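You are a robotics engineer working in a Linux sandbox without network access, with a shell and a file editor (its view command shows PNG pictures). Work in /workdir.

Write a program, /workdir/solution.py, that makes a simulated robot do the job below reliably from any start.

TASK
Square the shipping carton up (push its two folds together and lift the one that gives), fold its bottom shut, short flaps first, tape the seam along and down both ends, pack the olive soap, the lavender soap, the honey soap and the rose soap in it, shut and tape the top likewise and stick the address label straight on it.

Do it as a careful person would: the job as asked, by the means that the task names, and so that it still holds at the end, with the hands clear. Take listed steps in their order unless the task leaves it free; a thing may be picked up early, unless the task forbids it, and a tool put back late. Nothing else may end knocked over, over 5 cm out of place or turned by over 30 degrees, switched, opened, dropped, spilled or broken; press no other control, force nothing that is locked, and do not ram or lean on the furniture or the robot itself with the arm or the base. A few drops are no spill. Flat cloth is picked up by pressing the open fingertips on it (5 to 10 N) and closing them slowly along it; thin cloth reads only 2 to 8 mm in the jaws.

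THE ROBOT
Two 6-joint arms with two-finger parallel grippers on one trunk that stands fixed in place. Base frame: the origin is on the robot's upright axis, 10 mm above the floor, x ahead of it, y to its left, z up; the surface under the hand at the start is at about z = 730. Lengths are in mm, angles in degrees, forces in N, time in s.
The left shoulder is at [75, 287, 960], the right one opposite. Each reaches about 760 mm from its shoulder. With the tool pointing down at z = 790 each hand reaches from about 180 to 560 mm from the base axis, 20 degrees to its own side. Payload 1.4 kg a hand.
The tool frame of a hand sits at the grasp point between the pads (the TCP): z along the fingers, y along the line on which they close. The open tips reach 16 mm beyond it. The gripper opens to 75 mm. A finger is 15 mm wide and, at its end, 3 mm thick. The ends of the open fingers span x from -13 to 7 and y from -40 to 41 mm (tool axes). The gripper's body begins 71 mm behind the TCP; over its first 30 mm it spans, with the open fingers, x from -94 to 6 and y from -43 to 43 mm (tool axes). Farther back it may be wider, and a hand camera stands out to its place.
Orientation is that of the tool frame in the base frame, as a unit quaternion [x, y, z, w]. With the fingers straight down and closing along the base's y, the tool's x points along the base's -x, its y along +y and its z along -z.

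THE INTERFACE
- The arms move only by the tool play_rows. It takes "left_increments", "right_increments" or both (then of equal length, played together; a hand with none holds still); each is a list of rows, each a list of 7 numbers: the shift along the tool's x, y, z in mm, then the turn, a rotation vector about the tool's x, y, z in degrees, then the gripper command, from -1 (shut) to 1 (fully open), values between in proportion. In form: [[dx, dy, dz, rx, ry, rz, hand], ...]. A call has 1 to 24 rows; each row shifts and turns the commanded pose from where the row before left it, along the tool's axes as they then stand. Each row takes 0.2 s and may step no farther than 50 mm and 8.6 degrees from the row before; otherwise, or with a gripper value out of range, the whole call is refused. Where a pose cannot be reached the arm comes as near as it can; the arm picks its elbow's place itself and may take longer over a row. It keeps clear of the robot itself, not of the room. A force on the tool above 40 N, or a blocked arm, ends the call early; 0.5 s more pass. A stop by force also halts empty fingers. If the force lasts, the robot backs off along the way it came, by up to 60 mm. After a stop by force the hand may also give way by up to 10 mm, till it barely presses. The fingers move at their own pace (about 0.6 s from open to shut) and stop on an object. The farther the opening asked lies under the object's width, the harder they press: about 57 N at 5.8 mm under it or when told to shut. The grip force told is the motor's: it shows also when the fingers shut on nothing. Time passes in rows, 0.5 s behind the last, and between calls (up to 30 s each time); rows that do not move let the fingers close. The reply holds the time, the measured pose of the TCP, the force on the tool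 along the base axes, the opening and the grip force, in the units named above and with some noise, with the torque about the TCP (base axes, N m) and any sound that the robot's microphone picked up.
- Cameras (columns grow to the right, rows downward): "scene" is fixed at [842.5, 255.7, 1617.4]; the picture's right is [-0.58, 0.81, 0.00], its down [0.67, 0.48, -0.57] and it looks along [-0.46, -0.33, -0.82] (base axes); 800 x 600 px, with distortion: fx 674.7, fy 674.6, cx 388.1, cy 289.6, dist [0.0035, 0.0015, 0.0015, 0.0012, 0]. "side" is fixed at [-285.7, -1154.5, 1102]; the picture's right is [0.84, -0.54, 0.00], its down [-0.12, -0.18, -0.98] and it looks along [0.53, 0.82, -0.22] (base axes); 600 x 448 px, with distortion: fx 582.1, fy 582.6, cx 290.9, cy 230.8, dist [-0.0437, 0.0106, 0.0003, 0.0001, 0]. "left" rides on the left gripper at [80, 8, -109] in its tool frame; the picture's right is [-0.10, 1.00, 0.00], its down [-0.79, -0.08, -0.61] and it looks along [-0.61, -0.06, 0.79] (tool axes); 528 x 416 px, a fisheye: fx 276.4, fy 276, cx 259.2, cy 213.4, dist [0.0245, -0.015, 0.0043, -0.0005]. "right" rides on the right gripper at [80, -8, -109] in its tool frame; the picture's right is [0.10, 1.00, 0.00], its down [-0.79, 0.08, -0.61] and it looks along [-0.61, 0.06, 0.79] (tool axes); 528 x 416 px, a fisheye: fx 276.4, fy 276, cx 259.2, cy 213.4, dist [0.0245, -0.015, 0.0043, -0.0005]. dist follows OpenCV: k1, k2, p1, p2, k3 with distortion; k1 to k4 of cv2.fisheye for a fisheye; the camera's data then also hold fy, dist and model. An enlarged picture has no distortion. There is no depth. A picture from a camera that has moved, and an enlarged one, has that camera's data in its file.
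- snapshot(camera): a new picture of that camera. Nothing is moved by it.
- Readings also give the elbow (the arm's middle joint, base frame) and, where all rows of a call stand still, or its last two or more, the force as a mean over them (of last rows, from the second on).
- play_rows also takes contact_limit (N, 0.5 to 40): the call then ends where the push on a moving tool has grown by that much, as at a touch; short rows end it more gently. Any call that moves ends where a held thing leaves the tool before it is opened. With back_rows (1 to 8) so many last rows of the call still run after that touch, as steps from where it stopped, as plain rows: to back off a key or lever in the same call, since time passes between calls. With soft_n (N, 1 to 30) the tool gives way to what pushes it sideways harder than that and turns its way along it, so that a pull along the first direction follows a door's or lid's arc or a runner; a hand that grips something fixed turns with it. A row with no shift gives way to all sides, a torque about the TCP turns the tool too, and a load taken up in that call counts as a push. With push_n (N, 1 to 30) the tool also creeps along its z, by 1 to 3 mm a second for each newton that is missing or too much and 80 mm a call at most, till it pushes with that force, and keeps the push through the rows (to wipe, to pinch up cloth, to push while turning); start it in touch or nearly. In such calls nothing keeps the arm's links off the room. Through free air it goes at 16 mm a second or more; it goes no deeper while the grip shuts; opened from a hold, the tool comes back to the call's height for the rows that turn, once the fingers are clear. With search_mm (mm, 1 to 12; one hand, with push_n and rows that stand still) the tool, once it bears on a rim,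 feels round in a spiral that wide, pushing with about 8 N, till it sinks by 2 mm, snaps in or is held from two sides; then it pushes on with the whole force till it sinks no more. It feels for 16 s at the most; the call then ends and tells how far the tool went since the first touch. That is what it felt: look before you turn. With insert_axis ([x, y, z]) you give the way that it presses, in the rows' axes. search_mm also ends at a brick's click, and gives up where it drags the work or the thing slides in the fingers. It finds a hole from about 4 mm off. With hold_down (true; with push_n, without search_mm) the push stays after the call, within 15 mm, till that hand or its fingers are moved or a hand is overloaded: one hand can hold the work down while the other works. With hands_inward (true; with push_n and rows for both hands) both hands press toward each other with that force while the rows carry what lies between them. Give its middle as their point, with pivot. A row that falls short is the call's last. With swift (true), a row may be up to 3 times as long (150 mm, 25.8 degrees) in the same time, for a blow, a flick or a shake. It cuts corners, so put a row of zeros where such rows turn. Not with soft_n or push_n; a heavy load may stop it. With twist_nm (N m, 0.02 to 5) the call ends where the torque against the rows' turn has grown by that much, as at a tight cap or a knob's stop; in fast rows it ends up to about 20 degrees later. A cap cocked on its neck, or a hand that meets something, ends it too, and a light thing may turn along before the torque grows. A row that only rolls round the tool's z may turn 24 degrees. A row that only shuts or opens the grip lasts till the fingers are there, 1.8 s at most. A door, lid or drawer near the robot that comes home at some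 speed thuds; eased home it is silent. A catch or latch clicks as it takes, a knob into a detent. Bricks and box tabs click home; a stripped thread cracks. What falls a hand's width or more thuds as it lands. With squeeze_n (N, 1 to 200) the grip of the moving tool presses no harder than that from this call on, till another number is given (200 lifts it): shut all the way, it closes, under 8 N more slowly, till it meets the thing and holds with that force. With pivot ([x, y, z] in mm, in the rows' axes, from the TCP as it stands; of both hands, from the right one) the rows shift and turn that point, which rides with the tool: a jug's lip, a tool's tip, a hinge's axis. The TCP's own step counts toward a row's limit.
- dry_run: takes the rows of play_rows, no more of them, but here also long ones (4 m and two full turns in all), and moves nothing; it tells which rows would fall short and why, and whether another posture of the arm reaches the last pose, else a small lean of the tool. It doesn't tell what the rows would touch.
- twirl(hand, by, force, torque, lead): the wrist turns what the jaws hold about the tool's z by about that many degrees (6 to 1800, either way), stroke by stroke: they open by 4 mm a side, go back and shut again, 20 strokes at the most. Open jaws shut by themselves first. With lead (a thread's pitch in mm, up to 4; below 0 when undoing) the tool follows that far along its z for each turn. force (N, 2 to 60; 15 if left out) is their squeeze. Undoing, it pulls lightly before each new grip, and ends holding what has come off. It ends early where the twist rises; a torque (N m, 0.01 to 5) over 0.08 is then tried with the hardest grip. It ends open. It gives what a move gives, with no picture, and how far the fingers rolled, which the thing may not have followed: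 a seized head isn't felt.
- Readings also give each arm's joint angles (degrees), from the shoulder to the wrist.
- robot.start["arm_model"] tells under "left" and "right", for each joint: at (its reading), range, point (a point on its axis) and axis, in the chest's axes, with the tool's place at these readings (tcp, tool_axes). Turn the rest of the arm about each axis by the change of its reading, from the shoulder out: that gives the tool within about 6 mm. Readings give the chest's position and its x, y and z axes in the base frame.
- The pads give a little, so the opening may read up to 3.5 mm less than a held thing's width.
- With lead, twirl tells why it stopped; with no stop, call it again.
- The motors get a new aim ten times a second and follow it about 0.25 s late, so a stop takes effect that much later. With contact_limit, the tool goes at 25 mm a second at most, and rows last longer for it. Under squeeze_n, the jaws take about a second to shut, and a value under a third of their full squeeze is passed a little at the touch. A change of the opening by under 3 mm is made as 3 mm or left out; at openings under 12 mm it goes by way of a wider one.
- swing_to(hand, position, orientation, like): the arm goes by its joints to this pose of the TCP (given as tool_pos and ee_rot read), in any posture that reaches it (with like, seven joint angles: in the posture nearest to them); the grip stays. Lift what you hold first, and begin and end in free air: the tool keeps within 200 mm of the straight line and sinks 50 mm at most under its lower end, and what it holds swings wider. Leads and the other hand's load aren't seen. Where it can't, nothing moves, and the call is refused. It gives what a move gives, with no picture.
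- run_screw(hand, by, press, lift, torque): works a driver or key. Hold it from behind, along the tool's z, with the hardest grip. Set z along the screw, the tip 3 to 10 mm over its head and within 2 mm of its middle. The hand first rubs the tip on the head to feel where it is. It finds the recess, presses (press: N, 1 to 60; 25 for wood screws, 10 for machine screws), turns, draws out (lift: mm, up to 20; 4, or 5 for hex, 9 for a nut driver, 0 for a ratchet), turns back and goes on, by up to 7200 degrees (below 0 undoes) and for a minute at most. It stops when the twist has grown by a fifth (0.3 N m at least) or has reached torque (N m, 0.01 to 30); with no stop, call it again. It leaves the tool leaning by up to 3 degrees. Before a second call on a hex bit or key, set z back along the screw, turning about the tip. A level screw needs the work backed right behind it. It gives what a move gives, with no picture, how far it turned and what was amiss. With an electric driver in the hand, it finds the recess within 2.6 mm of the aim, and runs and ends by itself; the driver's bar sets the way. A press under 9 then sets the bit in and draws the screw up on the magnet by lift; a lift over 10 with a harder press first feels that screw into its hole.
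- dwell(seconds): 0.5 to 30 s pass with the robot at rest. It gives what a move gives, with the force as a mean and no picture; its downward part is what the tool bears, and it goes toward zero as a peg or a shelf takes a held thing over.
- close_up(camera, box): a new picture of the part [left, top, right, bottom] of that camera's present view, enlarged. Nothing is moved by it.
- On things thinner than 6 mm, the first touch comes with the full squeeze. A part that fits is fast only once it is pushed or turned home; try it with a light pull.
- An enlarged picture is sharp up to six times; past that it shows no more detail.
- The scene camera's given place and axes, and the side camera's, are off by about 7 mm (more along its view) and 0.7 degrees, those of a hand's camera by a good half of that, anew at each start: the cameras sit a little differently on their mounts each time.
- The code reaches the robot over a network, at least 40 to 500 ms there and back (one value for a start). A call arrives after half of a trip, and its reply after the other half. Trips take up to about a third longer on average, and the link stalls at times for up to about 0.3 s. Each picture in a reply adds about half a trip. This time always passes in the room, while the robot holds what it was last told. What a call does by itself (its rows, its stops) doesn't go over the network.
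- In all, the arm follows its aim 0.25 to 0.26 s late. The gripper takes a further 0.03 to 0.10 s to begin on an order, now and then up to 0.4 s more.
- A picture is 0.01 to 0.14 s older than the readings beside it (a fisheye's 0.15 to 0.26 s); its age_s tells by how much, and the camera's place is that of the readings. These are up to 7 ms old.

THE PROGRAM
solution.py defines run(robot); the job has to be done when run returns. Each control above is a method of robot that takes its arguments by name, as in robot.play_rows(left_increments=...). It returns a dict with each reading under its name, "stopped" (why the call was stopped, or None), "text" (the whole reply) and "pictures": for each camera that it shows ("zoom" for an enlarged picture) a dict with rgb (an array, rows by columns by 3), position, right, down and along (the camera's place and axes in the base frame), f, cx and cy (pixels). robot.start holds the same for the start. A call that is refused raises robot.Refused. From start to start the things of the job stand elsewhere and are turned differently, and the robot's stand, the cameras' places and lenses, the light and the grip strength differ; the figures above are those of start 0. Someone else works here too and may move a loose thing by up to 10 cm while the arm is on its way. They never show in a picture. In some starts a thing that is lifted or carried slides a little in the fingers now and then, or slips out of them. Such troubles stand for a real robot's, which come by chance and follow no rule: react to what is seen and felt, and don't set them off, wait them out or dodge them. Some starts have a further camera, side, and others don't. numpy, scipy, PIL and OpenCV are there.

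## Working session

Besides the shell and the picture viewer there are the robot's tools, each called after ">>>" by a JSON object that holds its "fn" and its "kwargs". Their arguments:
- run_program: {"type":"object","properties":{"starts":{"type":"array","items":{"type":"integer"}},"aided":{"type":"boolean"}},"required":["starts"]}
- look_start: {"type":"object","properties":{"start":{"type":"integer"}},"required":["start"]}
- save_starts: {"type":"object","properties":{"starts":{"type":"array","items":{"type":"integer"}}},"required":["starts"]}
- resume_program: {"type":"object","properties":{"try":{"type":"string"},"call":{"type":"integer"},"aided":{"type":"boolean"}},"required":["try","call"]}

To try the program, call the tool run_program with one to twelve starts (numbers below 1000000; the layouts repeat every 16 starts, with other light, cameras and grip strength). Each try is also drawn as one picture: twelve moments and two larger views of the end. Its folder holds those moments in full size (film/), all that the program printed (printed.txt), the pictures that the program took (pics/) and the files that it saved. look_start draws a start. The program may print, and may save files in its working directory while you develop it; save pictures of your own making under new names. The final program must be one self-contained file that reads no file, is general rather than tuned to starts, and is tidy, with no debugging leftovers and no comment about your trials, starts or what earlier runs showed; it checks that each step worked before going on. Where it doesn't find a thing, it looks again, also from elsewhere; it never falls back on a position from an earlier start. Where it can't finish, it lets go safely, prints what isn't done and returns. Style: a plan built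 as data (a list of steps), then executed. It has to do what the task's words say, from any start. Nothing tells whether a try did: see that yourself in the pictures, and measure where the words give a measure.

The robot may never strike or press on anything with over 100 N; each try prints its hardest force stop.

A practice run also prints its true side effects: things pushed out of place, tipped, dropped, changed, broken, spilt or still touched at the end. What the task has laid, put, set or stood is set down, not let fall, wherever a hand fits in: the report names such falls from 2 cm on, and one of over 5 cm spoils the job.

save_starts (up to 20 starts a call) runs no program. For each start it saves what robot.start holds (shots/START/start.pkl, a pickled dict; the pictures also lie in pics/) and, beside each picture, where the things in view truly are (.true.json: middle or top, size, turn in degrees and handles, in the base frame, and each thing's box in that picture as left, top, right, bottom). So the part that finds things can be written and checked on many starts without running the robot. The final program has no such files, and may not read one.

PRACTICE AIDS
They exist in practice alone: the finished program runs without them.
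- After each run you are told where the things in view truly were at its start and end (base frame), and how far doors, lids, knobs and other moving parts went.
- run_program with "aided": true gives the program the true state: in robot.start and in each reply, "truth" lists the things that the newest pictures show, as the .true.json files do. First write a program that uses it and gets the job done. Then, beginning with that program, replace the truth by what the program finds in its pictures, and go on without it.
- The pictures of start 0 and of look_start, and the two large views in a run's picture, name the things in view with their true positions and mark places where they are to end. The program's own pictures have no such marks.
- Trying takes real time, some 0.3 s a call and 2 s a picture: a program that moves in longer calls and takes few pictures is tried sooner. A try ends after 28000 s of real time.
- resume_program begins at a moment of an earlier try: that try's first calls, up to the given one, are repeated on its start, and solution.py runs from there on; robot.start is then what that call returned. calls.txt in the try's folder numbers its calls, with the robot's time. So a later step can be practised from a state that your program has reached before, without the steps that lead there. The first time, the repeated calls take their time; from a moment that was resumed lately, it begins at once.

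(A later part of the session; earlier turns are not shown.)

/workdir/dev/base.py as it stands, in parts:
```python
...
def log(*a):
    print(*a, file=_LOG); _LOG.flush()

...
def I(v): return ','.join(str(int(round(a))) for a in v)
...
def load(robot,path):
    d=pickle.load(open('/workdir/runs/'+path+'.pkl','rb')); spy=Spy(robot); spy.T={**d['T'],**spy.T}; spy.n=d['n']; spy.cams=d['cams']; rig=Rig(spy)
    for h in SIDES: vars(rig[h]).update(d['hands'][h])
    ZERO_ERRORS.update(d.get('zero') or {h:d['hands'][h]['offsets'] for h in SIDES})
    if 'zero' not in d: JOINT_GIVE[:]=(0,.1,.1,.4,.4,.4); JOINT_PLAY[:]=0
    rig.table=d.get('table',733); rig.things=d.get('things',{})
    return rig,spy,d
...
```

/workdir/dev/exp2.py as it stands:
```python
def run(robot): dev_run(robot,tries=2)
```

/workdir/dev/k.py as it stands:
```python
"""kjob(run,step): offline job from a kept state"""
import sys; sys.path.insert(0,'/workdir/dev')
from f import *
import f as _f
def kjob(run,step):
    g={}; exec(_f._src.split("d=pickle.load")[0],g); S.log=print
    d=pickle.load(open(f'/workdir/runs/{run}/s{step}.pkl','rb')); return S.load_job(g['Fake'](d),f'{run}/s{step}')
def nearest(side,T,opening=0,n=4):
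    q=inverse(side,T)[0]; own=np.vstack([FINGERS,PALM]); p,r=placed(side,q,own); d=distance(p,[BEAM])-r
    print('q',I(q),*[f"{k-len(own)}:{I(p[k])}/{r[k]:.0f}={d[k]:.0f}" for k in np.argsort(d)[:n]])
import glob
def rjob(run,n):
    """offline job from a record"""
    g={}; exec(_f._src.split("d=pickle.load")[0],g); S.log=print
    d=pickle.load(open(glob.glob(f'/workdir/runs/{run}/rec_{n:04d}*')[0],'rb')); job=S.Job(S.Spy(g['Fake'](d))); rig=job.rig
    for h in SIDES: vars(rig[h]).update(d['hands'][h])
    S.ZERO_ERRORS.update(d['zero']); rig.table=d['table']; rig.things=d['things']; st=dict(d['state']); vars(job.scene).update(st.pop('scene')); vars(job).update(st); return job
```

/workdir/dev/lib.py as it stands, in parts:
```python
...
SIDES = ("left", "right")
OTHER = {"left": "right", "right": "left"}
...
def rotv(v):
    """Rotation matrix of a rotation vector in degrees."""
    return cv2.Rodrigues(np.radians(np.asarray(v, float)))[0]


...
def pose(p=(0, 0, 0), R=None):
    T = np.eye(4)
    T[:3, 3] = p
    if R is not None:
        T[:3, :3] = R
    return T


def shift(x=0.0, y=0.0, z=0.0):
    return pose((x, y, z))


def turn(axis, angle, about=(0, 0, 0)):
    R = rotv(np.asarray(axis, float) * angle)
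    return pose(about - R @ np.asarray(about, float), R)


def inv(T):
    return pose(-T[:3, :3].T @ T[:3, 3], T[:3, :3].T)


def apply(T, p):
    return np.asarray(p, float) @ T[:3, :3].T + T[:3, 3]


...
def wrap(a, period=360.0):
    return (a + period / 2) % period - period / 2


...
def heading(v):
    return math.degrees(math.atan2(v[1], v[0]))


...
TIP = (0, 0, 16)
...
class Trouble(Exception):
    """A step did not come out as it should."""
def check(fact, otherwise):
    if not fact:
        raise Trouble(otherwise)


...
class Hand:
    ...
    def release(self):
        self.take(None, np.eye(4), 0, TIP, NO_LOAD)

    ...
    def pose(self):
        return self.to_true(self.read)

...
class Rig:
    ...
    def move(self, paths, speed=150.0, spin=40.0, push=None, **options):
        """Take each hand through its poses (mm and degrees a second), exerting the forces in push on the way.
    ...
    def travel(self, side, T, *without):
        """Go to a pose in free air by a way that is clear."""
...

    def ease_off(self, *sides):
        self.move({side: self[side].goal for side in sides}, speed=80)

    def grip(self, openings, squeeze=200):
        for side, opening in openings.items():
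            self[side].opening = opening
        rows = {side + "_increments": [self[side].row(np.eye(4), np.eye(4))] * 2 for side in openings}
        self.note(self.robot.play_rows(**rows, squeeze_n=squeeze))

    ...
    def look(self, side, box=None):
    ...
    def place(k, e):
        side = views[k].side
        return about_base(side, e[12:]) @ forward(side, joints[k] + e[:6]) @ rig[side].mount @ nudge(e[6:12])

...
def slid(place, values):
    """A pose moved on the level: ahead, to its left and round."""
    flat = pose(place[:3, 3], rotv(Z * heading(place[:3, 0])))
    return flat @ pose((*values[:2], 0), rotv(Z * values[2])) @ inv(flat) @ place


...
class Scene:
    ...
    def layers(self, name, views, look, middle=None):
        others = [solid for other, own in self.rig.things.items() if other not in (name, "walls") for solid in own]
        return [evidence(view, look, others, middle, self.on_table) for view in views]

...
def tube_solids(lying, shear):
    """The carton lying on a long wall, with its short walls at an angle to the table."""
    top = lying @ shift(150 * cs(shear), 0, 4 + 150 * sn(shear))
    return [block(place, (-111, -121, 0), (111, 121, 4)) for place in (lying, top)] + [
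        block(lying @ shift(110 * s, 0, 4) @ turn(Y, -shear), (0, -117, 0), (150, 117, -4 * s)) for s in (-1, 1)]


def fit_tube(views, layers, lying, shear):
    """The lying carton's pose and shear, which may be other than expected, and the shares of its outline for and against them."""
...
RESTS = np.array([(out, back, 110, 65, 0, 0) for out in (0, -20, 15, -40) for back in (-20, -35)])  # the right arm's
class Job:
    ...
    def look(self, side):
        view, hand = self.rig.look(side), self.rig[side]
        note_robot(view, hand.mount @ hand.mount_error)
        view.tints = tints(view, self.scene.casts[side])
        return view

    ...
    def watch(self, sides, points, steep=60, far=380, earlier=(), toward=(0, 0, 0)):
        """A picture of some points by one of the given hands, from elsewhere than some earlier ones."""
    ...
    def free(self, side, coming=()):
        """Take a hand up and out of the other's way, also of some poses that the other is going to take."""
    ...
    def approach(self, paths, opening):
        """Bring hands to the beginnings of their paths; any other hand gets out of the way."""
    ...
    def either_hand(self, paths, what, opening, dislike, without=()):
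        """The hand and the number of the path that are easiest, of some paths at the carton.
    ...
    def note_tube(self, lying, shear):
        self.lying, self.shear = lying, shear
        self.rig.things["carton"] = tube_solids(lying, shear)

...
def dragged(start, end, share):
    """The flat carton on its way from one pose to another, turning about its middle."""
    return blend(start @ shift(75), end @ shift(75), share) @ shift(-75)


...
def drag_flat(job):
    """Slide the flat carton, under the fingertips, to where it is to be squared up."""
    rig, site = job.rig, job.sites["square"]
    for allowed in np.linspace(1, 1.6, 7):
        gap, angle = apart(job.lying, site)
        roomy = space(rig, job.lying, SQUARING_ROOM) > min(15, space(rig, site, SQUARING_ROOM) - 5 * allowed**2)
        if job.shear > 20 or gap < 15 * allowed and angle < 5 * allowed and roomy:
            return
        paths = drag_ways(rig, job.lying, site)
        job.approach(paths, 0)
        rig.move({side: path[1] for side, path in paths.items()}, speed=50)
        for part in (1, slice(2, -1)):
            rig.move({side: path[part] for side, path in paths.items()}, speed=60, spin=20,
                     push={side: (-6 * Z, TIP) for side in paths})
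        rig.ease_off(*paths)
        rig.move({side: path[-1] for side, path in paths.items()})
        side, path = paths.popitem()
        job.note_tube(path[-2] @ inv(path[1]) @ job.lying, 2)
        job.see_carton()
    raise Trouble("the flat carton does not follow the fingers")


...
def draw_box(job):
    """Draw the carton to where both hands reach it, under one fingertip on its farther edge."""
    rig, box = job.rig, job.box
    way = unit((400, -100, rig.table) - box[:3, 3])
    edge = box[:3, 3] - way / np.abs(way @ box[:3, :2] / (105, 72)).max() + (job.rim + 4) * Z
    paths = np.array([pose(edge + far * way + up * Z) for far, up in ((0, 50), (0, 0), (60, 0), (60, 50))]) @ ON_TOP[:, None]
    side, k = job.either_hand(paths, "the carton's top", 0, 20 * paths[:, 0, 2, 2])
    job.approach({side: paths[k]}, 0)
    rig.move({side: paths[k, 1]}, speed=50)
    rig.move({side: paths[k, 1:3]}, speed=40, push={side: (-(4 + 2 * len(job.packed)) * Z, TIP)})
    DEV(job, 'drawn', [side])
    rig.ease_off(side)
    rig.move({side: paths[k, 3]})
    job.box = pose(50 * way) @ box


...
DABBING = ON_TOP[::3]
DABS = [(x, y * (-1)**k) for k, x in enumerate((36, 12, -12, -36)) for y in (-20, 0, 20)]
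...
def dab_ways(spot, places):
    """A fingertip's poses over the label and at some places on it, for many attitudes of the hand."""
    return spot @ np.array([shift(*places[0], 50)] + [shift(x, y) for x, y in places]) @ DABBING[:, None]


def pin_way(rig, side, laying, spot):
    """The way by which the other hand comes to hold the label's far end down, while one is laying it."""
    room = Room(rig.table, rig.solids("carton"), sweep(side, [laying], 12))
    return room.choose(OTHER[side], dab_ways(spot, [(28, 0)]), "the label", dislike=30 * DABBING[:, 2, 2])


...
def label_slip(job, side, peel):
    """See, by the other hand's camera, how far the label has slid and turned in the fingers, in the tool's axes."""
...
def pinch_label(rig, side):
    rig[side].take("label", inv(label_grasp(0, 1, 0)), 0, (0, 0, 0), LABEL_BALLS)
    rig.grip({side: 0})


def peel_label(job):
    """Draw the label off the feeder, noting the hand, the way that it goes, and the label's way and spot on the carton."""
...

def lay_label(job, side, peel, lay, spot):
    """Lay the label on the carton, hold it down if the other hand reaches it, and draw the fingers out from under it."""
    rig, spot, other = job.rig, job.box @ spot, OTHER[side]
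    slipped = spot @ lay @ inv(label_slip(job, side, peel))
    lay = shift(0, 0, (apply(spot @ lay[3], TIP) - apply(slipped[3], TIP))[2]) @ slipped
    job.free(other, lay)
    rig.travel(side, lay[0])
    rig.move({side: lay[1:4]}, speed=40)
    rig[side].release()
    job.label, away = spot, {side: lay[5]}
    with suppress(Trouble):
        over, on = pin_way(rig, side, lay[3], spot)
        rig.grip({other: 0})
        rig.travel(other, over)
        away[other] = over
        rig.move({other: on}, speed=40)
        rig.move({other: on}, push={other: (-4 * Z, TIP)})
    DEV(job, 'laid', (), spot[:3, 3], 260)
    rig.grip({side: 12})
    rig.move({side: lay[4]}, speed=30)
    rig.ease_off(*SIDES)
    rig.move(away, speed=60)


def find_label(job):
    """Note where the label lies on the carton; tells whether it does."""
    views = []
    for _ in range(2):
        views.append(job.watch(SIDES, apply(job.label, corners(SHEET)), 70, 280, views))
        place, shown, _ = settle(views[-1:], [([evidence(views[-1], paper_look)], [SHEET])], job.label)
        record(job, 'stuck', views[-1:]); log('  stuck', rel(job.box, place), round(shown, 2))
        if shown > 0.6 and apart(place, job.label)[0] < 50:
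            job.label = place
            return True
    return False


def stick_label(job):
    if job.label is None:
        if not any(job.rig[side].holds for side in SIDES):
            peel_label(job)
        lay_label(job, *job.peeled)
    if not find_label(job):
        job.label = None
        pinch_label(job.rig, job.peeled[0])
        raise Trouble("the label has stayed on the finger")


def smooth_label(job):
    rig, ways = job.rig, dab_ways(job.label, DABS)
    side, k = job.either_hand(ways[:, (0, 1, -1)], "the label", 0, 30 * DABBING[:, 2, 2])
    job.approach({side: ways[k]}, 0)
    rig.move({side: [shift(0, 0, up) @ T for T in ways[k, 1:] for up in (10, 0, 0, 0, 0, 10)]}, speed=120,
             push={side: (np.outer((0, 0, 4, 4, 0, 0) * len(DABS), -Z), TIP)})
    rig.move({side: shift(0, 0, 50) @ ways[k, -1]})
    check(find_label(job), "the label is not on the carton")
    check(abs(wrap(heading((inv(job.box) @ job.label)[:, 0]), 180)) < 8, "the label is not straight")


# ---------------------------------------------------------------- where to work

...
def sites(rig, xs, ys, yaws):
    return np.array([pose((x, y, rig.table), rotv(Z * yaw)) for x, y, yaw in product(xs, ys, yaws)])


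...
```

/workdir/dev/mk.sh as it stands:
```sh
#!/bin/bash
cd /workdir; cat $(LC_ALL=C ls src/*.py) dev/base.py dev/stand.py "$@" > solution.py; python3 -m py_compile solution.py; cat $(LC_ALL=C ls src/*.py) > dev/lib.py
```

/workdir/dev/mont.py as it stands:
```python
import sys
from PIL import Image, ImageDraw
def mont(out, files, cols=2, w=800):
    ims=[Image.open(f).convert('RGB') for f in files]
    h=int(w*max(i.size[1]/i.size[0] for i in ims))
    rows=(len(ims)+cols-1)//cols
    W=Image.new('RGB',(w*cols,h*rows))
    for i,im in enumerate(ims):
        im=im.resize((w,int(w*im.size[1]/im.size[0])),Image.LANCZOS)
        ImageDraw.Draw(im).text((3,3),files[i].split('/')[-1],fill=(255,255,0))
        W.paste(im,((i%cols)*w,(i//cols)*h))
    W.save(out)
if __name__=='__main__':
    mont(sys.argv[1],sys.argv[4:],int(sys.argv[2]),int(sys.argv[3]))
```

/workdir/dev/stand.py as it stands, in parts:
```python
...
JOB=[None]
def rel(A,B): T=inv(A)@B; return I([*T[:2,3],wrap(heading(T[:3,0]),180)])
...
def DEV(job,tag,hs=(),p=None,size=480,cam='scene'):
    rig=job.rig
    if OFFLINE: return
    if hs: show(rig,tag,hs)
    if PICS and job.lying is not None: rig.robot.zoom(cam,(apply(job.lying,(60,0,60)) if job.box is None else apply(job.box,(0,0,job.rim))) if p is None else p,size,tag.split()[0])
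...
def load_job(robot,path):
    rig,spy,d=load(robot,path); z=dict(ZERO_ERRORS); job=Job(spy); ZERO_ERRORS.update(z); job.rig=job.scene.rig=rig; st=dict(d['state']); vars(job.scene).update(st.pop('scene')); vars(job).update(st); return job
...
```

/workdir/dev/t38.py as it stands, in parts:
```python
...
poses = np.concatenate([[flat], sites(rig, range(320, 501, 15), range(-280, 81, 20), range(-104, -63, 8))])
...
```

```bash
cd /workdir; cat src/de_carton.py; sed -n '/^def fit(/,/^def settle/p' src/d_see.py; grep -n "def settle" -A14 src/d_see.py
```

```text
# ---------------------------------------------------------------- the opened carton
# Lying, it keeps the flat carton's frame. Standing, its frame lies on the table under its middle, x along the seam.
# Flaps 0 to 3 stand at +x, +y, -x and -y.

RIM_BOTTOM_UP, RIM_UPRIGHT = 167.0, 95.0  # heights of the long flaps' upper creases
RIM_SIDE = 158.0  # its height when it lies on a side with the bottom shut
CREASES = [turn(Z, 180 + 90 * k) @ (shift(-75, 0, 0) if k % 2 else shift(-110, 0, -4)) for k in range(4)]
FLAP_HALVES = (72, 107) * 2


def tube_solids(lying, shear):
    """The carton lying on a long wall, with its short walls at an angle to the table."""
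    top = lying @ shift(150 * cs(shear), 0, 4 + 150 * sn(shear))
    return [block(place, (-111, -121, 0), (111, 121, 4)) for place in (lying, top)] + [
        block(lying @ shift(110 * s, 0, 4) @ turn(Y, -shear), (0, -117, 0), (150, 117, -4 * s)) for s in (-1, 1)]


def fit_tube(views, layers, lying, shear):
    """The lying carton's pose and shear, which may be other than expected, and the shares of its outline for and against them."""
    def shape(values):
        return [[corners(solid) for solid in tube_solids(slid(lying, values), max(2, values[3]))]]

    fits = [fit(views, [layers], shape, (0, 0, 0, shear), (16, 16, 8, 12), 110)]
    if fits[0][2] > 0.08:
        fits += [fit(views, [layers], shape, (0, 0, 0, other), (16, 16, 8, 12), 110)
                 for other in (2, 45, 85) if abs(other - shear) > 20]
    values, shown, amiss = min(fits, key=lambda found: found[2] - 0.2 * found[1])
    return slid(lying, values), max(2, values[3]), shown, amiss


def flap_frame(box, k, rim, shear=90):
    """The middle of a flap's crease, x inward and z up."""
    askew = shift(75 - 75 * sn(shear), 75 * cs(shear), 0) if k % 2 else turn(Z, shear - 90)
    return box @ shift(0, 0, rim) @ CREASES[k] @ askew


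def flap_solids(box, rim, angles, shear=90):
    return [block(flap_frame(box, k, rim, shear) @ turn(Y, angle), (-4, -half, 0), (0, half, 75))
            for k, (angle, half) in enumerate(zip(angles, FLAP_HALVES))]


def wall_solids(box, rim, shear=90):
    return [block(flap_frame(box, k, rim, shear), (-4, -half - 7, 4 - rim), (0, half + 7, 0)) for k, half in enumerate(FLAP_HALVES)]


def carton_solids(box, rim, angles, shear=90):
    """The room that the carton takes up: its body, then its flaps."""
    if rim == RIM_SIDE:
        return [block(box, (-114, -85, 0), (114, 85, rim))]
    return [block(box, (-114, -79, 0), (114, 79, rim))] + flap_solids(box, rim, angles, shear)


def card_solids(box, rim, angles, shear):
    """The card that it is made of; standing on its top flaps, it lets the table show through."""
    if rim != RIM_BOTTOM_UP:
        return carton_solids(box, rim, angles)
    return wall_solids(box, rim, shear) + flap_solids(box, rim, angles, shear)


def flap_angles(views, layers, box, rim, angles, shear, worked):
    """For the flaps that were worked on, the angles that go best with the outline and the edges in the pictures."""
    windows = [Window(view, layer, apply(box, (0, 0, rim)), 230) for view, layer in zip(views, layers)]
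    expected, angles = angles, list(angles)
    for k in worked * 2:
        half, crease = FLAP_HALVES[k], flap_frame(box, k, rim, shear)
        solids = wall_solids(box, rim, shear) + flap_solids(box, rim, angles, shear)
        rest = [corners(solid) for solid in card_solids(box, rim, angles, shear)]
        del solids[k - 4], rest[k - 4]
        masks = [without_edges(view, solids) for view in views]

        def score(angle):
            flap = crease @ turn(Y, angle)
            outline = apply(flap, [(-2, -half, 0), (-2, -half, 75), (-2, half, 75), (-2, half, 0)])
            edges = np.stack([outline[:-1], outline[1:]], 1)
            total = -40 * math.sqrt(abs(angle - expected[k]) + 8)
            for view, w, mask in zip(views, windows, masks):
                facing = step(abs(flap[:3, 0] @ unit(w.eye - flap[:3, 3])), 0.1, 0.4)
                total += w.weight * (w.cover([*rest, outline]) - 0.2).sum()
                total += 8 * facing * edge_support(view, mask, edges, solids)
            return total

        angles[k] = max(range(-50, 94, 2), key=score)
    return angles


def fit_box(views, layers, box, rim, angles, shear, worked):
    """The standing carton's pose, flaps and shear near the given ones, and the shares of its outline for and against them."""
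    def state(values):
        bent = np.minimum(angles + free @ values[4:], np.maximum(angles, 0))  # An inward lean hardly shows in the outline.
        return slid(box, values), rim, bent, shear + loose * values[3]

    def shape(values):
        return [[corners(solid) for solid in card_solids(*state(values))]]

    loose = rim == RIM_BOTTOM_UP and angles[3] < 35
    for steps in (16, 4):
        angles = np.where(np.abs(angles) < 12, 0, angles)
        free = np.eye(4)[:, np.abs(angles) < 35]
        count = free.shape[1]
        values, shown, amiss = fit(views, [layers], shape, np.zeros(4 + count), steps * vec(1, 1, *[0.5] * (2 + count)), 100,
                                   vec(0, 0, 0, 5, *[60] * count))
        box, _, angles, shear = state(values)
        angles = flap_angles(views, layers, box, rim, angles, shear, worked)
    return box, angles, shear, shown, amiss
def fit(views, layers, shape, start, steps, margin=50, stiffness=0.0):
    """Bring a thing's outline onto the evidence. shape gives, for some values, the convex parts that go with each
    set of layers. Tells the values and the shares of the outline that speak for and against them."""
    points = np.vstack([part for parts in shape(vec(*start)) for part in parts])
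    middle = (points.min(0) + points.max(0)) / 2
    radius = np.linalg.norm(points - middle, axis=1).max() + margin
    windows = [[Window(view, layer, middle, radius) for view, layer in zip(views, own)] for own in layers]

    def covers(values):
        return [[w.weight * w.cover(parts) for w in own] for own, parts in zip(windows, shape(values))]

    telling = np.argsort([-w.telling(shape(vec(*start))[0]) for w in windows[0]])[:7]
    windows = [[own[k] for k in telling] for own in windows]
    values = climb(lambda v: sum(cover.sum() for own in covers(v) for cover in own) - np.abs(stiffness * (v - start)).sum(),
                   start, steps)
    inside = np.concatenate([[0]] + [w.cover(parts) for own, parts in zip(windows, shape(values)) for w in own])
    return values, np.mean(np.maximum(inside, 0)), np.mean(inside < -0.5)


def without_edges(view, solids):
    """The clear pixels of a view, but for those along the edges that some solids show."""
    eye, mask = view.place[:3, 3], view.clear.copy()
    points = np.vstack([np.linspace(own[a], own[a | bit], 60) for own in map(corners, solids)
                        for a in range(8) for bit in (1, 2, 4) if not a & bit])
    for u, v in view.project(points[entry(eye, points - eye, solids) > 0.98]):
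        cv2.circle(mask, (round(u), round(v)), 4, 0, -1)
    return mask


def edge_support(view, mask, edges, solids):
    """The length of some edges along which the picture shows a step or a line, less some for where it shows none."""
    eye = view.place[:3, 3]
    points = np.linspace(edges[:, 0], edges[:, 1], 14, axis=1)[:, 1:-1]
    along = edges[:, 1:] - edges[:, :1]
    across = np.cross(points - eye, along)
    length = np.linalg.norm(across, axis=-1) / np.linalg.norm(points - eye, axis=-1)
    across /= np.linalg.norm(across, axis=-1, keepdims=True)
    a, b, c = (view.sample(points + d * across, view.tints[2]) for d in (-4, 0, 4))
    strength = step(np.abs(a - c) + 0.5 * np.abs(b - (a + c) / 2), 0.02, 0.3)
    shown = view.sample(points, mask) * (entry(eye, points - eye, solids) > 0.98)
    return ((strength - 0.3) * shown * length).mean(1).sum()


def slid(place, values):
    """A pose moved on the level: ahead, to its left and round."""
    flat = pose(place[:3, 3], rotv(Z * heading(place[:3, 0])))
    return flat @ pose((*values[:2], 0), rotv(Z * values[2])) @ inv(flat) @ place


def settle(views, shapes, place):
234:def settle(views, shapes, place):
235-    """The pose near a given one at which a rigid thing fits best, and the shares for and against it."""
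236-    parts = [np.array([corners(solid) for solid in solids]) for _, solids in shapes]
237-    values, shown, amiss = fit(views, [layers for layers, _ in shapes],
238-                               lambda v: [apply(slid(place, v), own) for own in parts], (0, 0, 0), (6, 6, 4))
239-    return slid(place, values), shown, amiss
240-
241-
242-def table_corner(views, table, things):
243-    """The table's near left corner: x runs inland from its front edge, y outward over its left edge."""
244-    layers = [evidence(view, table_look, things) for view in views]
245-    cell, best = 5.0, (-np.inf, None)
246-    xs, ys = np.arange(-100, 900, cell), np.arange(-700, 1000, cell)
247-    seen = from_above(views, layers, grid(xs, ys, table))
248-    for yaw in np.arange(-40, 40, 0.5):
```

```bash
cd /workdir/dev; cat >> k.py <<'E'
import json
def pview(job,f):
    """view from a saved picture of a clean run (other arm as in job)"""
    p=json.load(open(f[:-3]+'json')); p['rgb']=S.cv2.imread(f)[...,::-1]; side=f.split('_')[-1][:-4]
    class R:
        n=0; T={}; moved=0
        def snapshot(s,camera): return dict(pictures={side:p})
    job.rig.robot=R(); return job.look(side)
E
cat > t.py <<'E'
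from k import *
job=kjob('095_start164',4); rig=job.rig
rig['right'].joints=S.RESTS[0]*1.; rig['left'].joints=S.RESTS[0]*1.
F=sorted(glob.glob('../runs/094_start164/pics/*.png'),key=lambda f:int(f.split('/')[-1].split('_')[0]))
print([f.split('/')[-1][:-4] for f in F[-40:]])
L=S.pose((363,-113,rig.table),S.rotv(S.Z*-94))
for f in F[-14:]:
    v=pview(job,f); layers=job.scene.layers('carton',[v],S.card_look,L[:3,3]); out=[]
    for sh in (85,2):
        l,s,shown,amiss=S.fit_tube([v],layers,L,sh); out.append(f'{S.rel(L,l)} sh {s:.0f} q {shown:.2f}/{amiss:.2f}')
    print(f[-14:],out)
E
OFFLINE=1 python3 t.py
```

```text
[]
```

```bash
cd /workdir; ls runs | tail -20 | tr '\n' ' '; ls runs/094_start164; df -h . | tail -1; du -sh runs
```

```text
090_start157 091_start157 092_start157 093_start157 094_start160 094_start161 094_start162 094_start163 094_start164 094_start165 094_start166 094_start167 094_start168 094_start173 094_start174 094_start175 095_start164 095_start173 096_start164 097_start164 calls.txt
film
film.png
pics
printed.txt
solution.py
/dev/vda        252G   15G   67G  18% /
13G	runs
```

```bash
cd /workdir; ls -la runs/094_start164/pics | head -5; ls runs/094_start164/pics | wc -l; ls runs/094_start164/pics | tail -4; ls runs/095_start164/pics | wc -l; grep -c . runs/094_start164/calls.txt; cat runs/094_start164/pics/* | head -c 300
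```

```text
total 35440
drwxr-xr-x 2 agent agent  12288 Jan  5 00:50 .
drwxr-xr-x 4 agent agent   4096 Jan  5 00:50 ..
-rw-r--r-- 1 agent agent    272 Jan  1  1970 000_left.json
-rw-r--r-- 1 agent agent 284699 Jan  1  1970 000_left.png
232
887_left.json
887_left.png
916_left.json
916_left.png
138
855
{"position": [259.3, 208.9, 1071.9], "right": [0.1026, 0.9946, 0.0082], "down": [0.7884, -0.0864, 0.6091], "along": [0.6066, -0.056, -0.7931], "f": 276.4, "cx": 259.2, "cy": 213.4, "fy": 276.0, "dist": [0.0245, -0.015, 0.0043, -0.0005], "model": "fisheye", "age_s": 0.213}�PNG

IHDR�
```

```bash
cd /workdir/dev; sed -i "s#'../runs/094#'/workdir/runs/094#" t.py; OFFLINE=1 python3 t.py
```

```text
['444_left', '457_right', '461_left', '473_right', '478_left', '485_right', '497_right', '502_left', '514_right', '518_left', '531_right', '535_left', '547_right', '552_left', '564_right', '568_left', '581_right', '585_left', '597_right', '601_left', '609_right', '621_right', '625_left', '638_right', '642_left', '672_left', '679_left', '707_left', '714_left', '742_left', '748_left', '777_left', '783_left', '812_left', '818_left', '847_left', '853_left', '881_left', '887_left', '916_left']
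s/679_left.png ['0,0,0 sh 85 q 1.00/0.00', '0,0,0 sh 2 q 1.00/0.00']
s/707_left.png ['0,0,0 sh 85 q 1.00/0.00', '0,0,0 sh 2 q 1.00/0.00']
s/714_left.png ['0,0,0 sh 85 q 1.00/0.00', '0,0,0 sh 2 q 1.00/0.00']
s/742_left.png ['0,0,0 sh 85 q 1.00/0.00', '0,0,0 sh 2 q 1.00/0.00']
s/748_left.png ['0,0,0 sh 85 q 1.00/0.00', '0,0,0 sh 2 q 1.00/0.00']
s/777_left.png ['0,0,0 sh 85 q 1.00/0.00', '0,0,0 sh 2 q 1.00/0.00']
s/783_left.png ['0,0,0 sh 85 q 1.00/0.00', '0,0,0 sh 2 q 1.00/0.00']
s/812_left.png ['0,0,0 sh 85 q 1.00/0.00', '0,0,0 sh 2 q 1.00/0.00']
s/818_left.png ['0,0,0 sh 85 q 1.00/0.00', '0,0,0 sh 2 q 1.00/0.00']
s/847_left.png ['0,0,0 sh 85 q 1.00/0.00', '0,0,0 sh 2 q 1.00/0.00']
s/853_left.png ['0,0,0 sh 85 q 1.00/0.00', '0,0,0 sh 2 q 1.00/0.00']
s/881_left.png ['0,0,0 sh 85 q 1.00/0.00', '0,0,0 sh 2 q 1.00/0.00']
s/887_left.png ['0,0,0 sh 85 q 1.00/0.00', '0,0,0 sh 2 q 1.00/0.00']
s/916_left.png ['0,0,0 sh 85 q 1.00/0.00', '0,0,0 sh 2 q 1.00/0.00']
```

```bash
cd /workdir/dev; cat > r.py <<'E'
"""real perception offline: job=real_job(run,step); pview(job,png)"""
import os,sys,types,json,glob,pickle,numpy as np
os.environ['OFFLINE']='1'
S=types.ModuleType('S'); exec(''.join(open(f).read() for f in sorted(glob.glob('/workdir/src/*.py'))+['/workdir/dev/base.py','/workdir/dev/stand.py']),vars(S))
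class R:
    Refused=KeyError
    def __init__(s): s.start=pickle.load(open(sorted(glob.glob('/workdir/shots/*/start.pkl'))[0],'rb'))
    def snapshot(s,camera): return dict(pictures={camera:s.p})
def real_job(run,step):
    job=S.JOB[0]=S.load_job(R(),f'{run}/s{step}'); return job
def pview(job,f):
    p=json.load(open(f[:-3]+'json')); p['rgb']=S.cv2.imread(f)[...,::-1]; job.rig.robot.r.p=p
    return job.look(f.split('_')[-1][:-4])
def pics(run): return sorted(glob.glob(f'/workdir/runs/{run}/pics/*.png'),key=lambda f:int(f.split('/')[-1].split('_')[0]))
E
cat > t.py <<'E'
from r import *
job=real_job('095_start164',4); rig=job.rig
rig['right'].joints=S.RESTS[0]*1.; rig['left'].joints=S.RESTS[0]*1.
F=pics('094_start164')
L=S.pose((363,-113,rig.table),S.rotv(S.Z*-94))
for f in F[-17::2]:
    v=pview(job,f); layers=job.scene.layers('carton',[v],S.card_look,L[:3,3]); out=[]
    for sh in (85,45,2):
        l,s,shown,amiss=S.fit_tube([v],layers,L,sh); out.append(f'{S.rel(L,l)} sh {s:.0f} q {shown:.2f}/{amiss:.2f}')
    print(f[-14:],out)
E
python3 t.py; python3 mont.py m.png 3 400 ../runs/094_start164/pics/{638_right,642_left,672_left,679_left,887_left,916_left}.png
```

```text
/638_right.png ['154,2,3 sh 178 q 0.81/0.00', '-10,-2,1 sh 2 q 0.86/0.01', '-8,-2,1 sh 2 q 0.86/0.01']
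s/672_left.png ['4,-2,1 sh 2 q 0.93/0.02', '4,-2,0 sh 2 q 0.93/0.02', '4,-2,1 sh 2 q 0.93/0.02']
s/707_left.png ['6,-2,0 sh 2 q 0.94/0.02', '6,-2,0 sh 2 q 0.94/0.02', '4,-2,0 sh 2 q 0.93/0.02']
s/742_left.png ['4,-2,1 sh 2 q 0.93/0.02', '5,-2,1 sh 2 q 0.93/0.02', '4,-2,1 sh 2 q 0.93/0.02']
s/777_left.png ['3,-1,0 sh 2 q 0.93/0.02', '3,-1,0 sh 2 q 0.93/0.02', '4,-1,1 sh 2 q 0.93/0.02']
s/812_left.png ['6,-1,0 sh 2 q 0.94/0.02', '5,-2,0 sh 2 q 0.93/0.02', '6,-1,0 sh 2 q 0.94/0.02']
s/847_left.png ['3,0,0 sh 2 q 0.93/0.02', '3,0,0 sh 2 q 0.93/0.02', '3,0,0 sh 2 q 0.93/0.02']
s/881_left.png ['5,-1,1 sh 2 q 0.94/0.02', '5,-1,1 sh 2 q 0.94/0.02', '3,-2,0 sh 2 q 0.93/0.02']
s/916_left.png ['6,-2,0 sh 2 q 0.94/0.02', '6,-2,0 sh 2 q 0.93/0.02', '6,-2,0 sh 2 q 0.94/0.02']
```

View /workdir/dev/m.png

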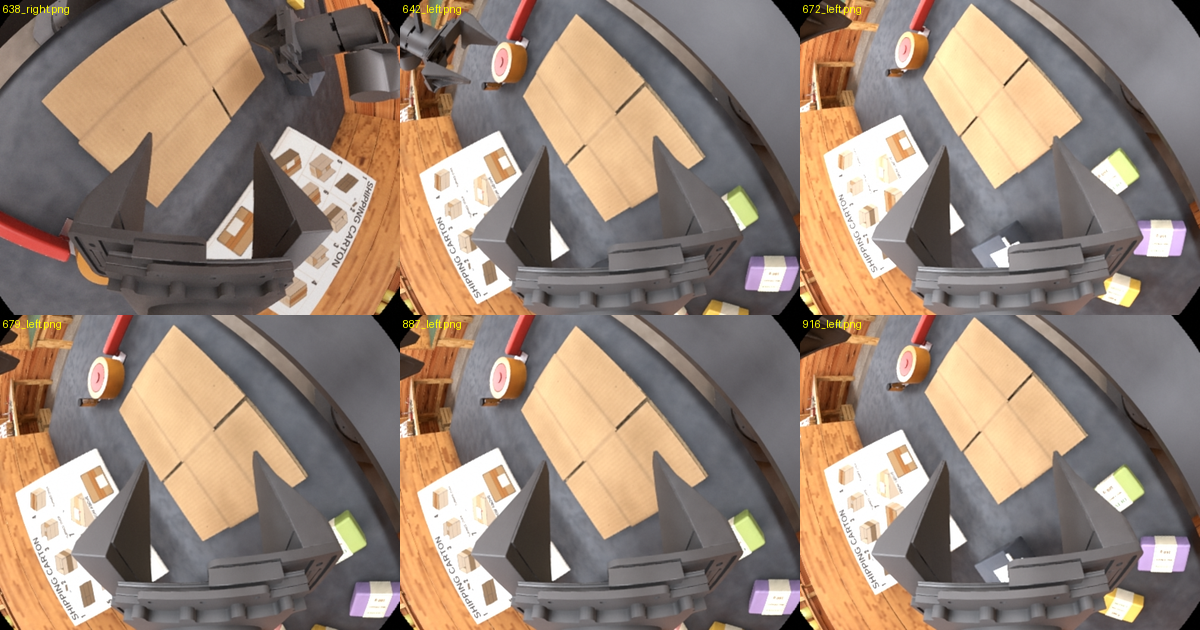

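```bash
cd /workdir/dev; cat > t.py <<'E'
from r import *
job=real_job('095_start164',4); rig=job.rig
rig['right'].joints=S.RESTS[0]*1.; rig['left'].joints=S.RESTS[0]*1.
P='/workdir/runs/094_start164/pics/'
L=S.pose((363,-113,rig.table),S.rotv(S.Z*-94))
def go(names,l,sh):
    V=[]
    for n in names:
        V.append(pview(job,P+n+'.png')); job.note_tube(l,sh); layers=job.scene.layers('carton',V,S.card_look,S.apply(l,(75,0,0)))
        l,sh,shown,amiss=S.fit_tube(V,layers,l,sh); print(n,f'{S.rel(L,l)} sh {sh:.0f} q {shown:.2f}/{amiss:.2f}')
    return l,sh
l,sh=go(['638_right','642_left'],S.dragged(L,job.sites['square'],1.1),2)
l,sh=go(['672_left'],l,85)
l,sh=go(['679_left'],l,sh)
E
python3 t.py; sed -n 585,640p ../runs/094_start164/calls.txt | awk '{printf "%s %s %s | ", $1,$2,substr($4,1,4)}'
```

```text
638_right -7,-1,1 sh 2 q 0.87/0.01
642_left -8,-1,1 sh 2 q 0.85/0.01
672_left 5,-1,1 sh 2 q 0.94/0.02
679_left 3,-1,0 sh 2 q 0.84/0.02
585 1312.9 play | 586 1315.2 play | 587 1317.4 play | 588 1318.9 play | 589 1321.2 play | 590 1322.6 play | 591 1324.1 play | 592 1325.7 play | 593 1327.0 play | 594 1328.3 play | 595 1329.9 play | 596 1331.2 play | 597 1332.3 play | 598 1333.4 play | 599 1334.5 play | 600 1336.3 play | 601 1338.0 play | 602 1340.1 play | 603 1342.3 play | 604 1343.9 play | 605 1345.5 play | 606 1348.3 play | 607 1351.8 play | 608 1354.8 dwel | 609 1358.5 play | 610 1360.5 play | 611 1363.5 play | 612 1365.3 play | 613 1366.7 dwel | 614 1367.3 snap | 615 1368.8 play | 616 1369.9 play | 617 1372.9 play | 618 1376.0 play | 619 1377.4 dwel | 620 1377.8 snap | 621 1379.9 play | 622 1382.5 play | 623 1384.4 play | 624 1386.0 play | 625 1387.7 play | 626 1389.0 play | 627 1390.5 play | 628 1391.9 play | 629 1393.7 play | 630 1395.0 play | 631 1396.1 play |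 632 1397.2 play | 633 1398.3 play | 634 1399.9 play | 635 1401.7 play | 636 1403.8 play | 637 1405.9 play | 638 1407.5 play | 639 1409.2 play | 640 1412.0 play | 
```

```bash
cd /workdir/dev; cat >> t.py <<'E'
print()
for names in (['564_right','568_left'],['581_right','585_left'],['597_right','601_left'],['609_right'],['621_right','625_left'],['638_right','642_left']):
    for s in (1.0,1.2):
        l,sh=go(names,S.dragged(L@S.shift(-8),job.sites['square'],s),2)
print()
for sh0 in (85,50):
  for s in (0.6,1,1.3): l,sh=go(['672_left'],S.dragged(L,job.sites['square'],s),sh0)
E
python3 t.py | tail -n +5; sed -n '/^class Window/,/^def fit(/p' ../src/d_see.py
```

```text
564_right -9,-2,1 sh 2 q 0.88/0.01
568_left -9,-2,1 sh 2 q 0.87/0.02
564_right -8,-2,1 sh 2 q 0.88/0.01
568_left -8,-2,1 sh 2 q 0.87/0.02
581_right -10,-2,1 sh 2 q 0.89/0.01
585_left -10,-2,1 sh 2 q 0.87/0.02
581_right -9,-3,2 sh 2 q 0.88/0.01
585_left -7,-1,1 sh 2 q 0.87/0.02
597_right -9,0,0 sh 2 q 0.87/0.01
601_left -8,-1,1 sh 2 q 0.85/0.01
597_right -7,-1,1 sh 2 q 0.87/0.01
601_left -9,-1,1 sh 2 q 0.85/0.01
609_right -8,-2,0 sh 2 q 0.86/0.03
609_right -7,-3,1 sh 2 q 0.86/0.03
621_right -8,-1,1 sh 2 q 0.87/0.01
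625_left -8,-1,1 sh 2 q 0.85/0.02
621_right -10,-2,1 sh 2 q 0.88/0.00
625_left -9,-2,1 sh 2 q 0.86/0.01
638_right -7,-1,1 sh 2 q 0.87/0.01
642_left -8,-1,1 sh 2 q 0.85/0.01
638_right -7,-2,1 sh 2 q 0.87/0.00
642_left -11,-2,1 sh 2 q 0.85/0.01

672_left 5,-1,0 sh 2 q 0.94/0.02
672_left 5,0,0 sh 2 q 0.94/0.02
672_left 5,0,0 sh 2 q 0.94/0.02
672_left 5,0,0 sh 2 q 0.94/0.02
672_left 4,-1,0 sh 2 q 0.93/0.02
672_left 5,-1,0 sh 2 q 0.94/0.02
class Window:
    """A view's evidence round one point, without the lens's distortion."""

    def __init__(self, view, layer, middle, radius):
        self.eye = view.place[:3, 3]
        far = np.linalg.norm(middle - self.eye)
        self.axes = axes(middle - self.eye, view.place[:3, 1])
        wide = min(radius / far, 1.2)
        self.half = int(np.clip(1.5 * view.focal[0] * wide, 30, 170))
        self.focal = self.half / wide
        offsets = np.arange(-self.half, self.half + 1)
        self.layer = view.sample(self.eye + grid(offsets, offsets, self.focal).swapaxes(0, 1) @ self.axes.T, layer)
        self.weight = 300 * far / self.focal**2  # a cell's area, counted more from close by
        self.far = far

    def cover(self, parts, screens=()):
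        """The evidence inside the outline of some convex parts, each given by its corners.

        Screens are flat, and hide the parts from that side from which their corners run clockwise."""
        mask = np.zeros(self.layer.shape, np.uint8)
        for k, part in enumerate([*parts, *(screen for screen in screens if np.linalg.det(screen[:3] - self.eye) > 0)]):
            p = (part - self.eye) @ self.axes
            uv = 16 * (self.half + self.focal * p[:, :2] / np.maximum(p[:, 2:], 10))
            cv2.fillConvexPoly(mask, cv2.convexHull(uv.astype(np.int32)), int(k < len(parts)), shift=4)
        return self.layer[mask.view(bool)]

    def telling(self, parts):
        return np.abs(np.append(self.cover(parts), 0)).mean()**3 / self.far


def climb(score, start, steps, rounds=6):
    """The best values near a start, found in ever finer steps."""
    best, most = vec(*start), score(vec(*start))
    single = np.eye(len(best))
    tries = [s * d for d in single for s in (1, -1)]
    tries += [s * single[i] + t * single[j] for i in range(min(len(best), 4)) for j in range(i) for s in (1, -1) for t in (1, -1)]
    for size in 0.5 ** np.arange(rounds):
        for _ in range(15):
            before = most
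            for way in tries:
                values = best + size * way * steps
                if (got := score(values)) > most:
                    best, most = values, got
            if most == before:
                break
    return best


def fit(views, layers, shape, start, steps, margin=50, stiffness=0.0):
```

```bash
cd /workdir/dev; head -5 t.py > t2.py; cat >> t2.py <<'E'
for n in '597_right 601_left 609_right 621_right 625_left 638_right 642_left 672_left 679_left 707_left 714_left 887_left'.split():
    v=pview(job,P+n+'.png'); C=v.place@S.turn(S.X,14)
    print(n,[S.I(S.apply(S.inv(L)@C,(0,0,420*k))) for k in (.85,1,1.2)])
E
python3 t2.py
```

```text
597_right ['93,45,49', '58,76,7', '12,117,-50']
601_left ['49,-33,61', '73,-6,10', '106,31,-58']
609_right ['75,-41,58', '73,-4,7', '71,46,-60']
621_right ['93,46,36', '58,77,-7', '12,118,-63']
625_left ['47,-32,56', '72,-5,4', '104,32,-64']
638_right ['86,52,15', '59,77,-37', '23,111,-105']
642_left ['51,-35,39', '75,-7,-12', '107,30,-81']
672_left ['-11,-33,69', '13,-5,17', '45,31,-51']
679_left ['65,-29,21', '89,-1,-31', '121,36,-99']
707_left ['-9,-22,70', '15,6,18', '47,43,-50']
714_left ['61,-26,26', '85,1,-26', '117,38,-94']
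887_left ['65,-29,27', '89,-2,-24', '121,36,-92']
```

```bash
cd /workdir; python3 - <<'E'
import sys; sys.path.insert(0,'dev'); from ed import *
sub('b_rig','''    def ease_off(self, *sides):
''','''    def land(self, poses, speed=40):
        """Lower hands onto poses, making up for how far the joints' friction holds them back. Tells the shifts that this takes."""
        self.move({side: shift(0, 0, 7) @ T for side, T in poses.items()}, speed=speed)
        lags = {side: (apply(self[side].pose, TIP) - apply(T, TIP))[2] - 7 for side, T in poses.items()}
        log('   lag', I(lags.values()))
        lower = {side: shift(0, 0, -np.clip(lag, -3, 12)) for side, lag in lags.items()}
        self.move({side: lower[side] @ T for side, T in poses.items()}, speed=speed)
        return lower

    def ease_off(self, *sides):
''')
sub('eb_square','''        rig.move({side: path[1] for side, path in paths.items()}, speed=50)
        for part in (1, slice(2, -1)):
            rig.move({side: path[part] for side, path in paths.items()}, speed=60, spin=20,
                     push={side: (-6 * Z, TIP) for side in paths})
''','''        lower = rig.land({side: path[1] for side, path in paths.items()})
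        for part in (1, slice(2, -1)):
            rig.move({side: lower[side] @ path[part] for side, path in paths.items()}, speed=60, spin=20,
                     push={side: (-5 * allowed**2 * Z, TIP) for side in paths})
            log('   drag F', I([rig[side].force[2] for side in paths]))
''')
sub('h_turn','''    rig.move({side: paths[k, 1]}, speed=50)
    rig.move({side: paths[k, 1:3]}, speed=40,''','''    lower = rig.land({side: paths[k, 1]})[side]
    rig.move({side: lower @ paths[k, 1:3]}, speed=40,''')
sub('e_job','''        self.lying, self.shear = lying, shear
        self.rig.things["carton"] = tube_solids(lying, shear)''','''        self.lying, self.shear = pose((*lying[:2, 3], self.rig.table), rotv(Z * heading(lying[:3, 0]))), shear
        self.rig.things["carton"] = tube_solids(self.lying, shear)''')
sub('de_carton','tube_solids(slid(lying, values), max(2, values[3]))','tube_solids(slid(lying, values), np.clip(values[3], 2, 135))')
sub('de_carton','return slid(lying, values), max(2, values[3]), shown','return slid(lying, values), np.clip(values[3], 2, 135), shown')
fn('j_label','lay_label','''
def pin_label(rig, side, over, on):
    """Press a fingertip on the label, deeper and deeper till the push is felt."""
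    rig.grip({side: 0})
    rig.travel(side, over)
    rig.move({side: shift(0, 0, 20) @ on}, speed=60)
    idle, lower = rig[side].force[2], rig.land({side: on})[side]
    for force in (3, 7, 11):
        rig.move({side: lower @ on}, push={side: (-force * Z, TIP)})
        log('   pin', force, round(rig[side].force[2] - idle, 1))
        if rig[side].force[2] > idle + 2.5:
            break


def lay_label(job, side, peel, lay, spot):
    """Lay the label on the carton, hold it down if the other hand reaches it, and draw the fingers out from under it."""
    rig, spot, other = job.rig, job.box @ spot, OTHER[side]
    slipped = spot @ lay @ inv(label_slip(job, side, peel))
    lay = shift(0, 0, (apply(spot @ lay[3], TIP) - apply(slipped[3], TIP))[2]) @ slipped
    job.free(other, lay)
    rig.travel(side, lay[0])
    rig.move({side: lay[1:3]}, speed=40)
    lower = rig.land({side: lay[3]})[side]
    rig[side].release()
    job.label, away = spot, {side: lay[5]}
    with suppress(Trouble):
        away[other], on = pin_way(rig, side, lay[3], spot)
        pin_label(rig, other, away[other], on)
    DEV(job, 'laid', SIDES, spot[:3, 3], 260)
    rig.grip({side: 12})
    rig.move({side: lower @ lay[4]}, speed=30)
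    rig.ease_off(*SIDES)
    rig.move(away, speed=60)
    pinch_label(rig, side)  # in case it has stayed on the finger
    job.free(side)
''')
E
grep -n "note_tube" src/*.py | cut -c1-150
```

```text
src/e_job.py:149:    def note_tube(self, lying, shear):
src/e_job.py:175:                self.note_tube(*state)
src/eb_square.py:116:        job.note_tube(path[-2] @ inv(path[1]) @ job.lying, 2)
src/eb_square.py:152:    job.note_tube(lying, 97)
src/eb_square.py:158:    job.note_tube(lying, 85)
src/eb_square.py:208:    job.note_tube(end, job.shear)
src/k_site.py:205:    job.note_tube(scene["carton"], 2)
```

```bash
cd /workdir; python3 - <<'E'
import sys; sys.path.insert(0,'dev'); from ed import *
fn('j_label','pin_label','''
def press_label(rig, side, on):
    """Press a fingertip on the label, deeper and deeper till the push is felt. Tells the shift that this takes."""
    rig.move({side: shift(0, 0, 20) @ on}, speed=60)
    idle, lower = rig[side].force[2], rig.land({side: on})[side]
    for deeper in (0, 2, 2, 3):
        lower = shift(0, 0, -deeper) @ lower
        rig.move({side: lower @ on}, push={side: (-3 * Z, TIP)})
        log('   press', deeper, round(rig[side].force[2] - idle, 1))
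        if rig[side].force[2] > idle + 2.5:
            break
    return lower
''')
sub('j_label','''        away[other], on = pin_way(rig, side, lay[3], spot)
        pin_label(rig, other, away[other], on)
''','''        over, on = pin_way(rig, side, lay[3], spot)
        rig.grip({other: 0})
        rig.travel(other, over)
        away[other] = over
        press_label(rig, other, on)
''')
sub('j_label','''    pinch_label(rig, side)  # in case it has stayed on the finger
    job.free(side)
''','')
sub('j_label','def find_label(job):','def find_label(job, sides=SIDES):')
sub('j_label','views.append(job.watch(SIDES, apply(job.label','views.append(job.watch(sides, apply(job.label')
fn('j_label','stick_label','''
def stick_label(job):
    if job.label is None:
        if not any(job.rig[side].holds for side in SIDES):
            peel_label(job)
        lay_label(job, *job.peeled)
    side = job.peeled[0]
    pinch_label(job.rig, side)  # in case it has stayed on the finger
    job.free(side)
    if not find_label(job, [OTHER[side]]):
        job.label = None
        raise Trouble("the label is not on the carton")
    job.rig[side].release()
''')
fn('j_label','smooth_label','''
def smooth_label(job):
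    rig, ways, raised = job.rig, dab_ways(job.label, DABS), shift(0, 0, 12)
    side, k = job.either_hand(ways[:, (0, 1, -1)], "the label", 0, 30 * DABBING[:, 2, 2])
    job.approach({side: ways[k]}, 0)
    lower = press_label(rig, side, ways[k, 1])
    rig.move({side: [by @ T for T in ways[k, 1:] for by in (raised, *[lower] * 4, raised)]}, speed=120,
             push={side: (np.outer((0, 0, 3, 3, 0, 0) * len(DABS), -Z), TIP)})
    rig.move({side: shift(0, 0, 50) @ ways[k, -1]})
    check(find_label(job), "the label is not on the carton")
    check(abs(wrap(heading((inv(job.box) @ job.label)[:, 0]), 180)) < 8, "the label is not straight")
''')
E
echo "def run(robot): dev_run(robot,last=7 if robot.start['time_s']<500 else 99,tries=3,resume=[('095_start164',4),('095_start173',26)])" > dev/exp2.py; dev/mk.sh dev/exp2.py
```

```text
(no output)
```

>>> {"fn": "resume_program", "kwargs": {"try": "095_start164", "call": 81, "aided": true}}

```text
start 164: the program ran to its end; ended at 384 s after 102 calls; force stops 0; side effects: none; picture: runs/098_start164/film.png
truly, at the start (base frame, mm): shipping carton middle [359.0, -79.0, 748.0], turned -89.0 degrees; olive soap middle [266.0, 109.0, 763.0], turned 4.0 degrees; shipping carton inside top [320.0, -80.0, 825.0], turned -89.0 degrees; lavender soap middle [244.0, 250.0, 763.0], turned -32.0 degrees; honey soap middle [393.0, 88.0, 763.0], turned 168.0 degrees; rose soap middle [474.0, 269.0, 763.0], turned 86.0 degrees; address label middle [498.0, 149.0, 821.0], turned -89.0 degrees; shipping carton left bottom flap middle [279.0, -45.0, 755.0], turned to 0.0 degrees (shut 90.0, open 0.0); shipping carton front bottom flap middle [276.0, -80.0, 748.0], turned to 0.0 degrees (shut 90.0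, open 0.0); shipping carton left wall middle [359.0, -44.0, 755.0], turned to 2.0 degrees (shut 90.0, open 0.0); label feeder middle [536.0, 150.0, 784.0], turned -89.0 degrees; shipping carton back bottom flap middle [279.0, -230.0, 757.0], turned to 0.0 degrees (shut 90.0, open 0.0); shipping carton left top flap middle [439.0, -42.0, 755.0], turned to 0.0 degrees (shut 90.0, open 0.0); shipping carton front top flap middle [443.0, -77.0, 748.0], turned to 0.0 degrees (shut 90.0, open 0.0); shipping carton back wall middle [362.0, -229.0, 757.0], turned to 178.0 degrees (shut 90.0, open 0.0); shipping carton right bottom flap middle [283.0, -265.0, 751.0], turned to -0.0 degrees (shut 90.0, open 0.0)
truly, at the end (base frame, mm): shipping carton middle [272.0, -137.0, 868.0], turned -84.0 degrees; olive soap middle [266.0, 109.0, 763.0], turned 4.0 degrees; shipping carton inside top [348.0, -129.0, 907.0], turned -84.0 degrees; lavender soap middle [244.0, 250.0, 763.0], turned -32.0 degrees; honey soap middle [365.0, 320.0, 763.0], turned 132.0 degrees; rose soap middle [474.0, 269.0, 763.0], turned 86.0 degrees; address label middle [498.0, 149.0, 821.0], turned -89.0 degrees; shipping carton front bottom flap middle [272.0, -137.0, 952.0], turned to 0.0 degrees (shut 90.0, open 0.0); shipping carton right bottom flap middle [360.0, -253.0, 948.0], turned to 0.5 degrees (shut 90.0, open 0.0); shipping carton back bottom flap middle [425.0, -146.0, 952.0], turned to 0.8 degrees (shut 90.0, open 0.0); shipping carton left bottom flap middle [338.0, -30.0, 948.0], turned to 0.0 degrees (shut 90.0, open 0.0); shipping carton right wall middle [360.0, -253.0, 868.0], turned to 80.2 degrees (shut 90.0, open 0.0); shipping carton back wall middle [425.0, -146.0, 868.0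], turned to 99.8 degrees (shut 90.0, open 0.0); shipping carton left wall middle [338.0, -30.0, 868.0], turned to 80.2 degrees (shut 90.0, open 0.0); shipping carton front top flap middle [273.0, -137.0, 784.0], turned to 1.5 degrees (shut 90.0, open 0.0); shipping carton right top flap middle [360.0, -253.0, 788.0], turned to -0.0 degrees (shut 90.0, open 0.0)
truly, parts that move: shipping carton left bottom flap turns from 90 (shut) to 0 (open) degrees: 0 at the start, 0 to 0 on the way, 0 at the end; shipping carton front bottom flap turns from 90 (shut) to 0 (open) degrees: 0 at the start, 0 to 0 on the way, 0 at the end; shipping carton left wall turns from 90 (shut) to 0 (open) degrees: 2 at the start, 2 to 135 on the way, 80.2 at the end; shipping carton back bottom flap turns from 90 (shut) to 0 (open) degrees: 0 at the start, -4.2 to 0.8 on the way, 0.8 at the end; shipping carton left top flap turns from 90 (shut) to 0 (open) degrees: 0 at the start, 0 to 4.3 on the way, 1.4 at the end; shipping carton front top flap turns from 90 (shut) to 0 (open) degrees: 0 at the start, 0 to 1.5 on the way, 1.5 at the end; shipping carton back wall turns from 90 (shut) to 0 (open) degrees: 178 at the start, 45 to 178 on the way, 99.8 at the end; shipping carton right bottom flap turns from 90 (shut) to 0 (open) degrees: -0 at the start, -0 to 0.5 on the way, 0.5 at the end
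```

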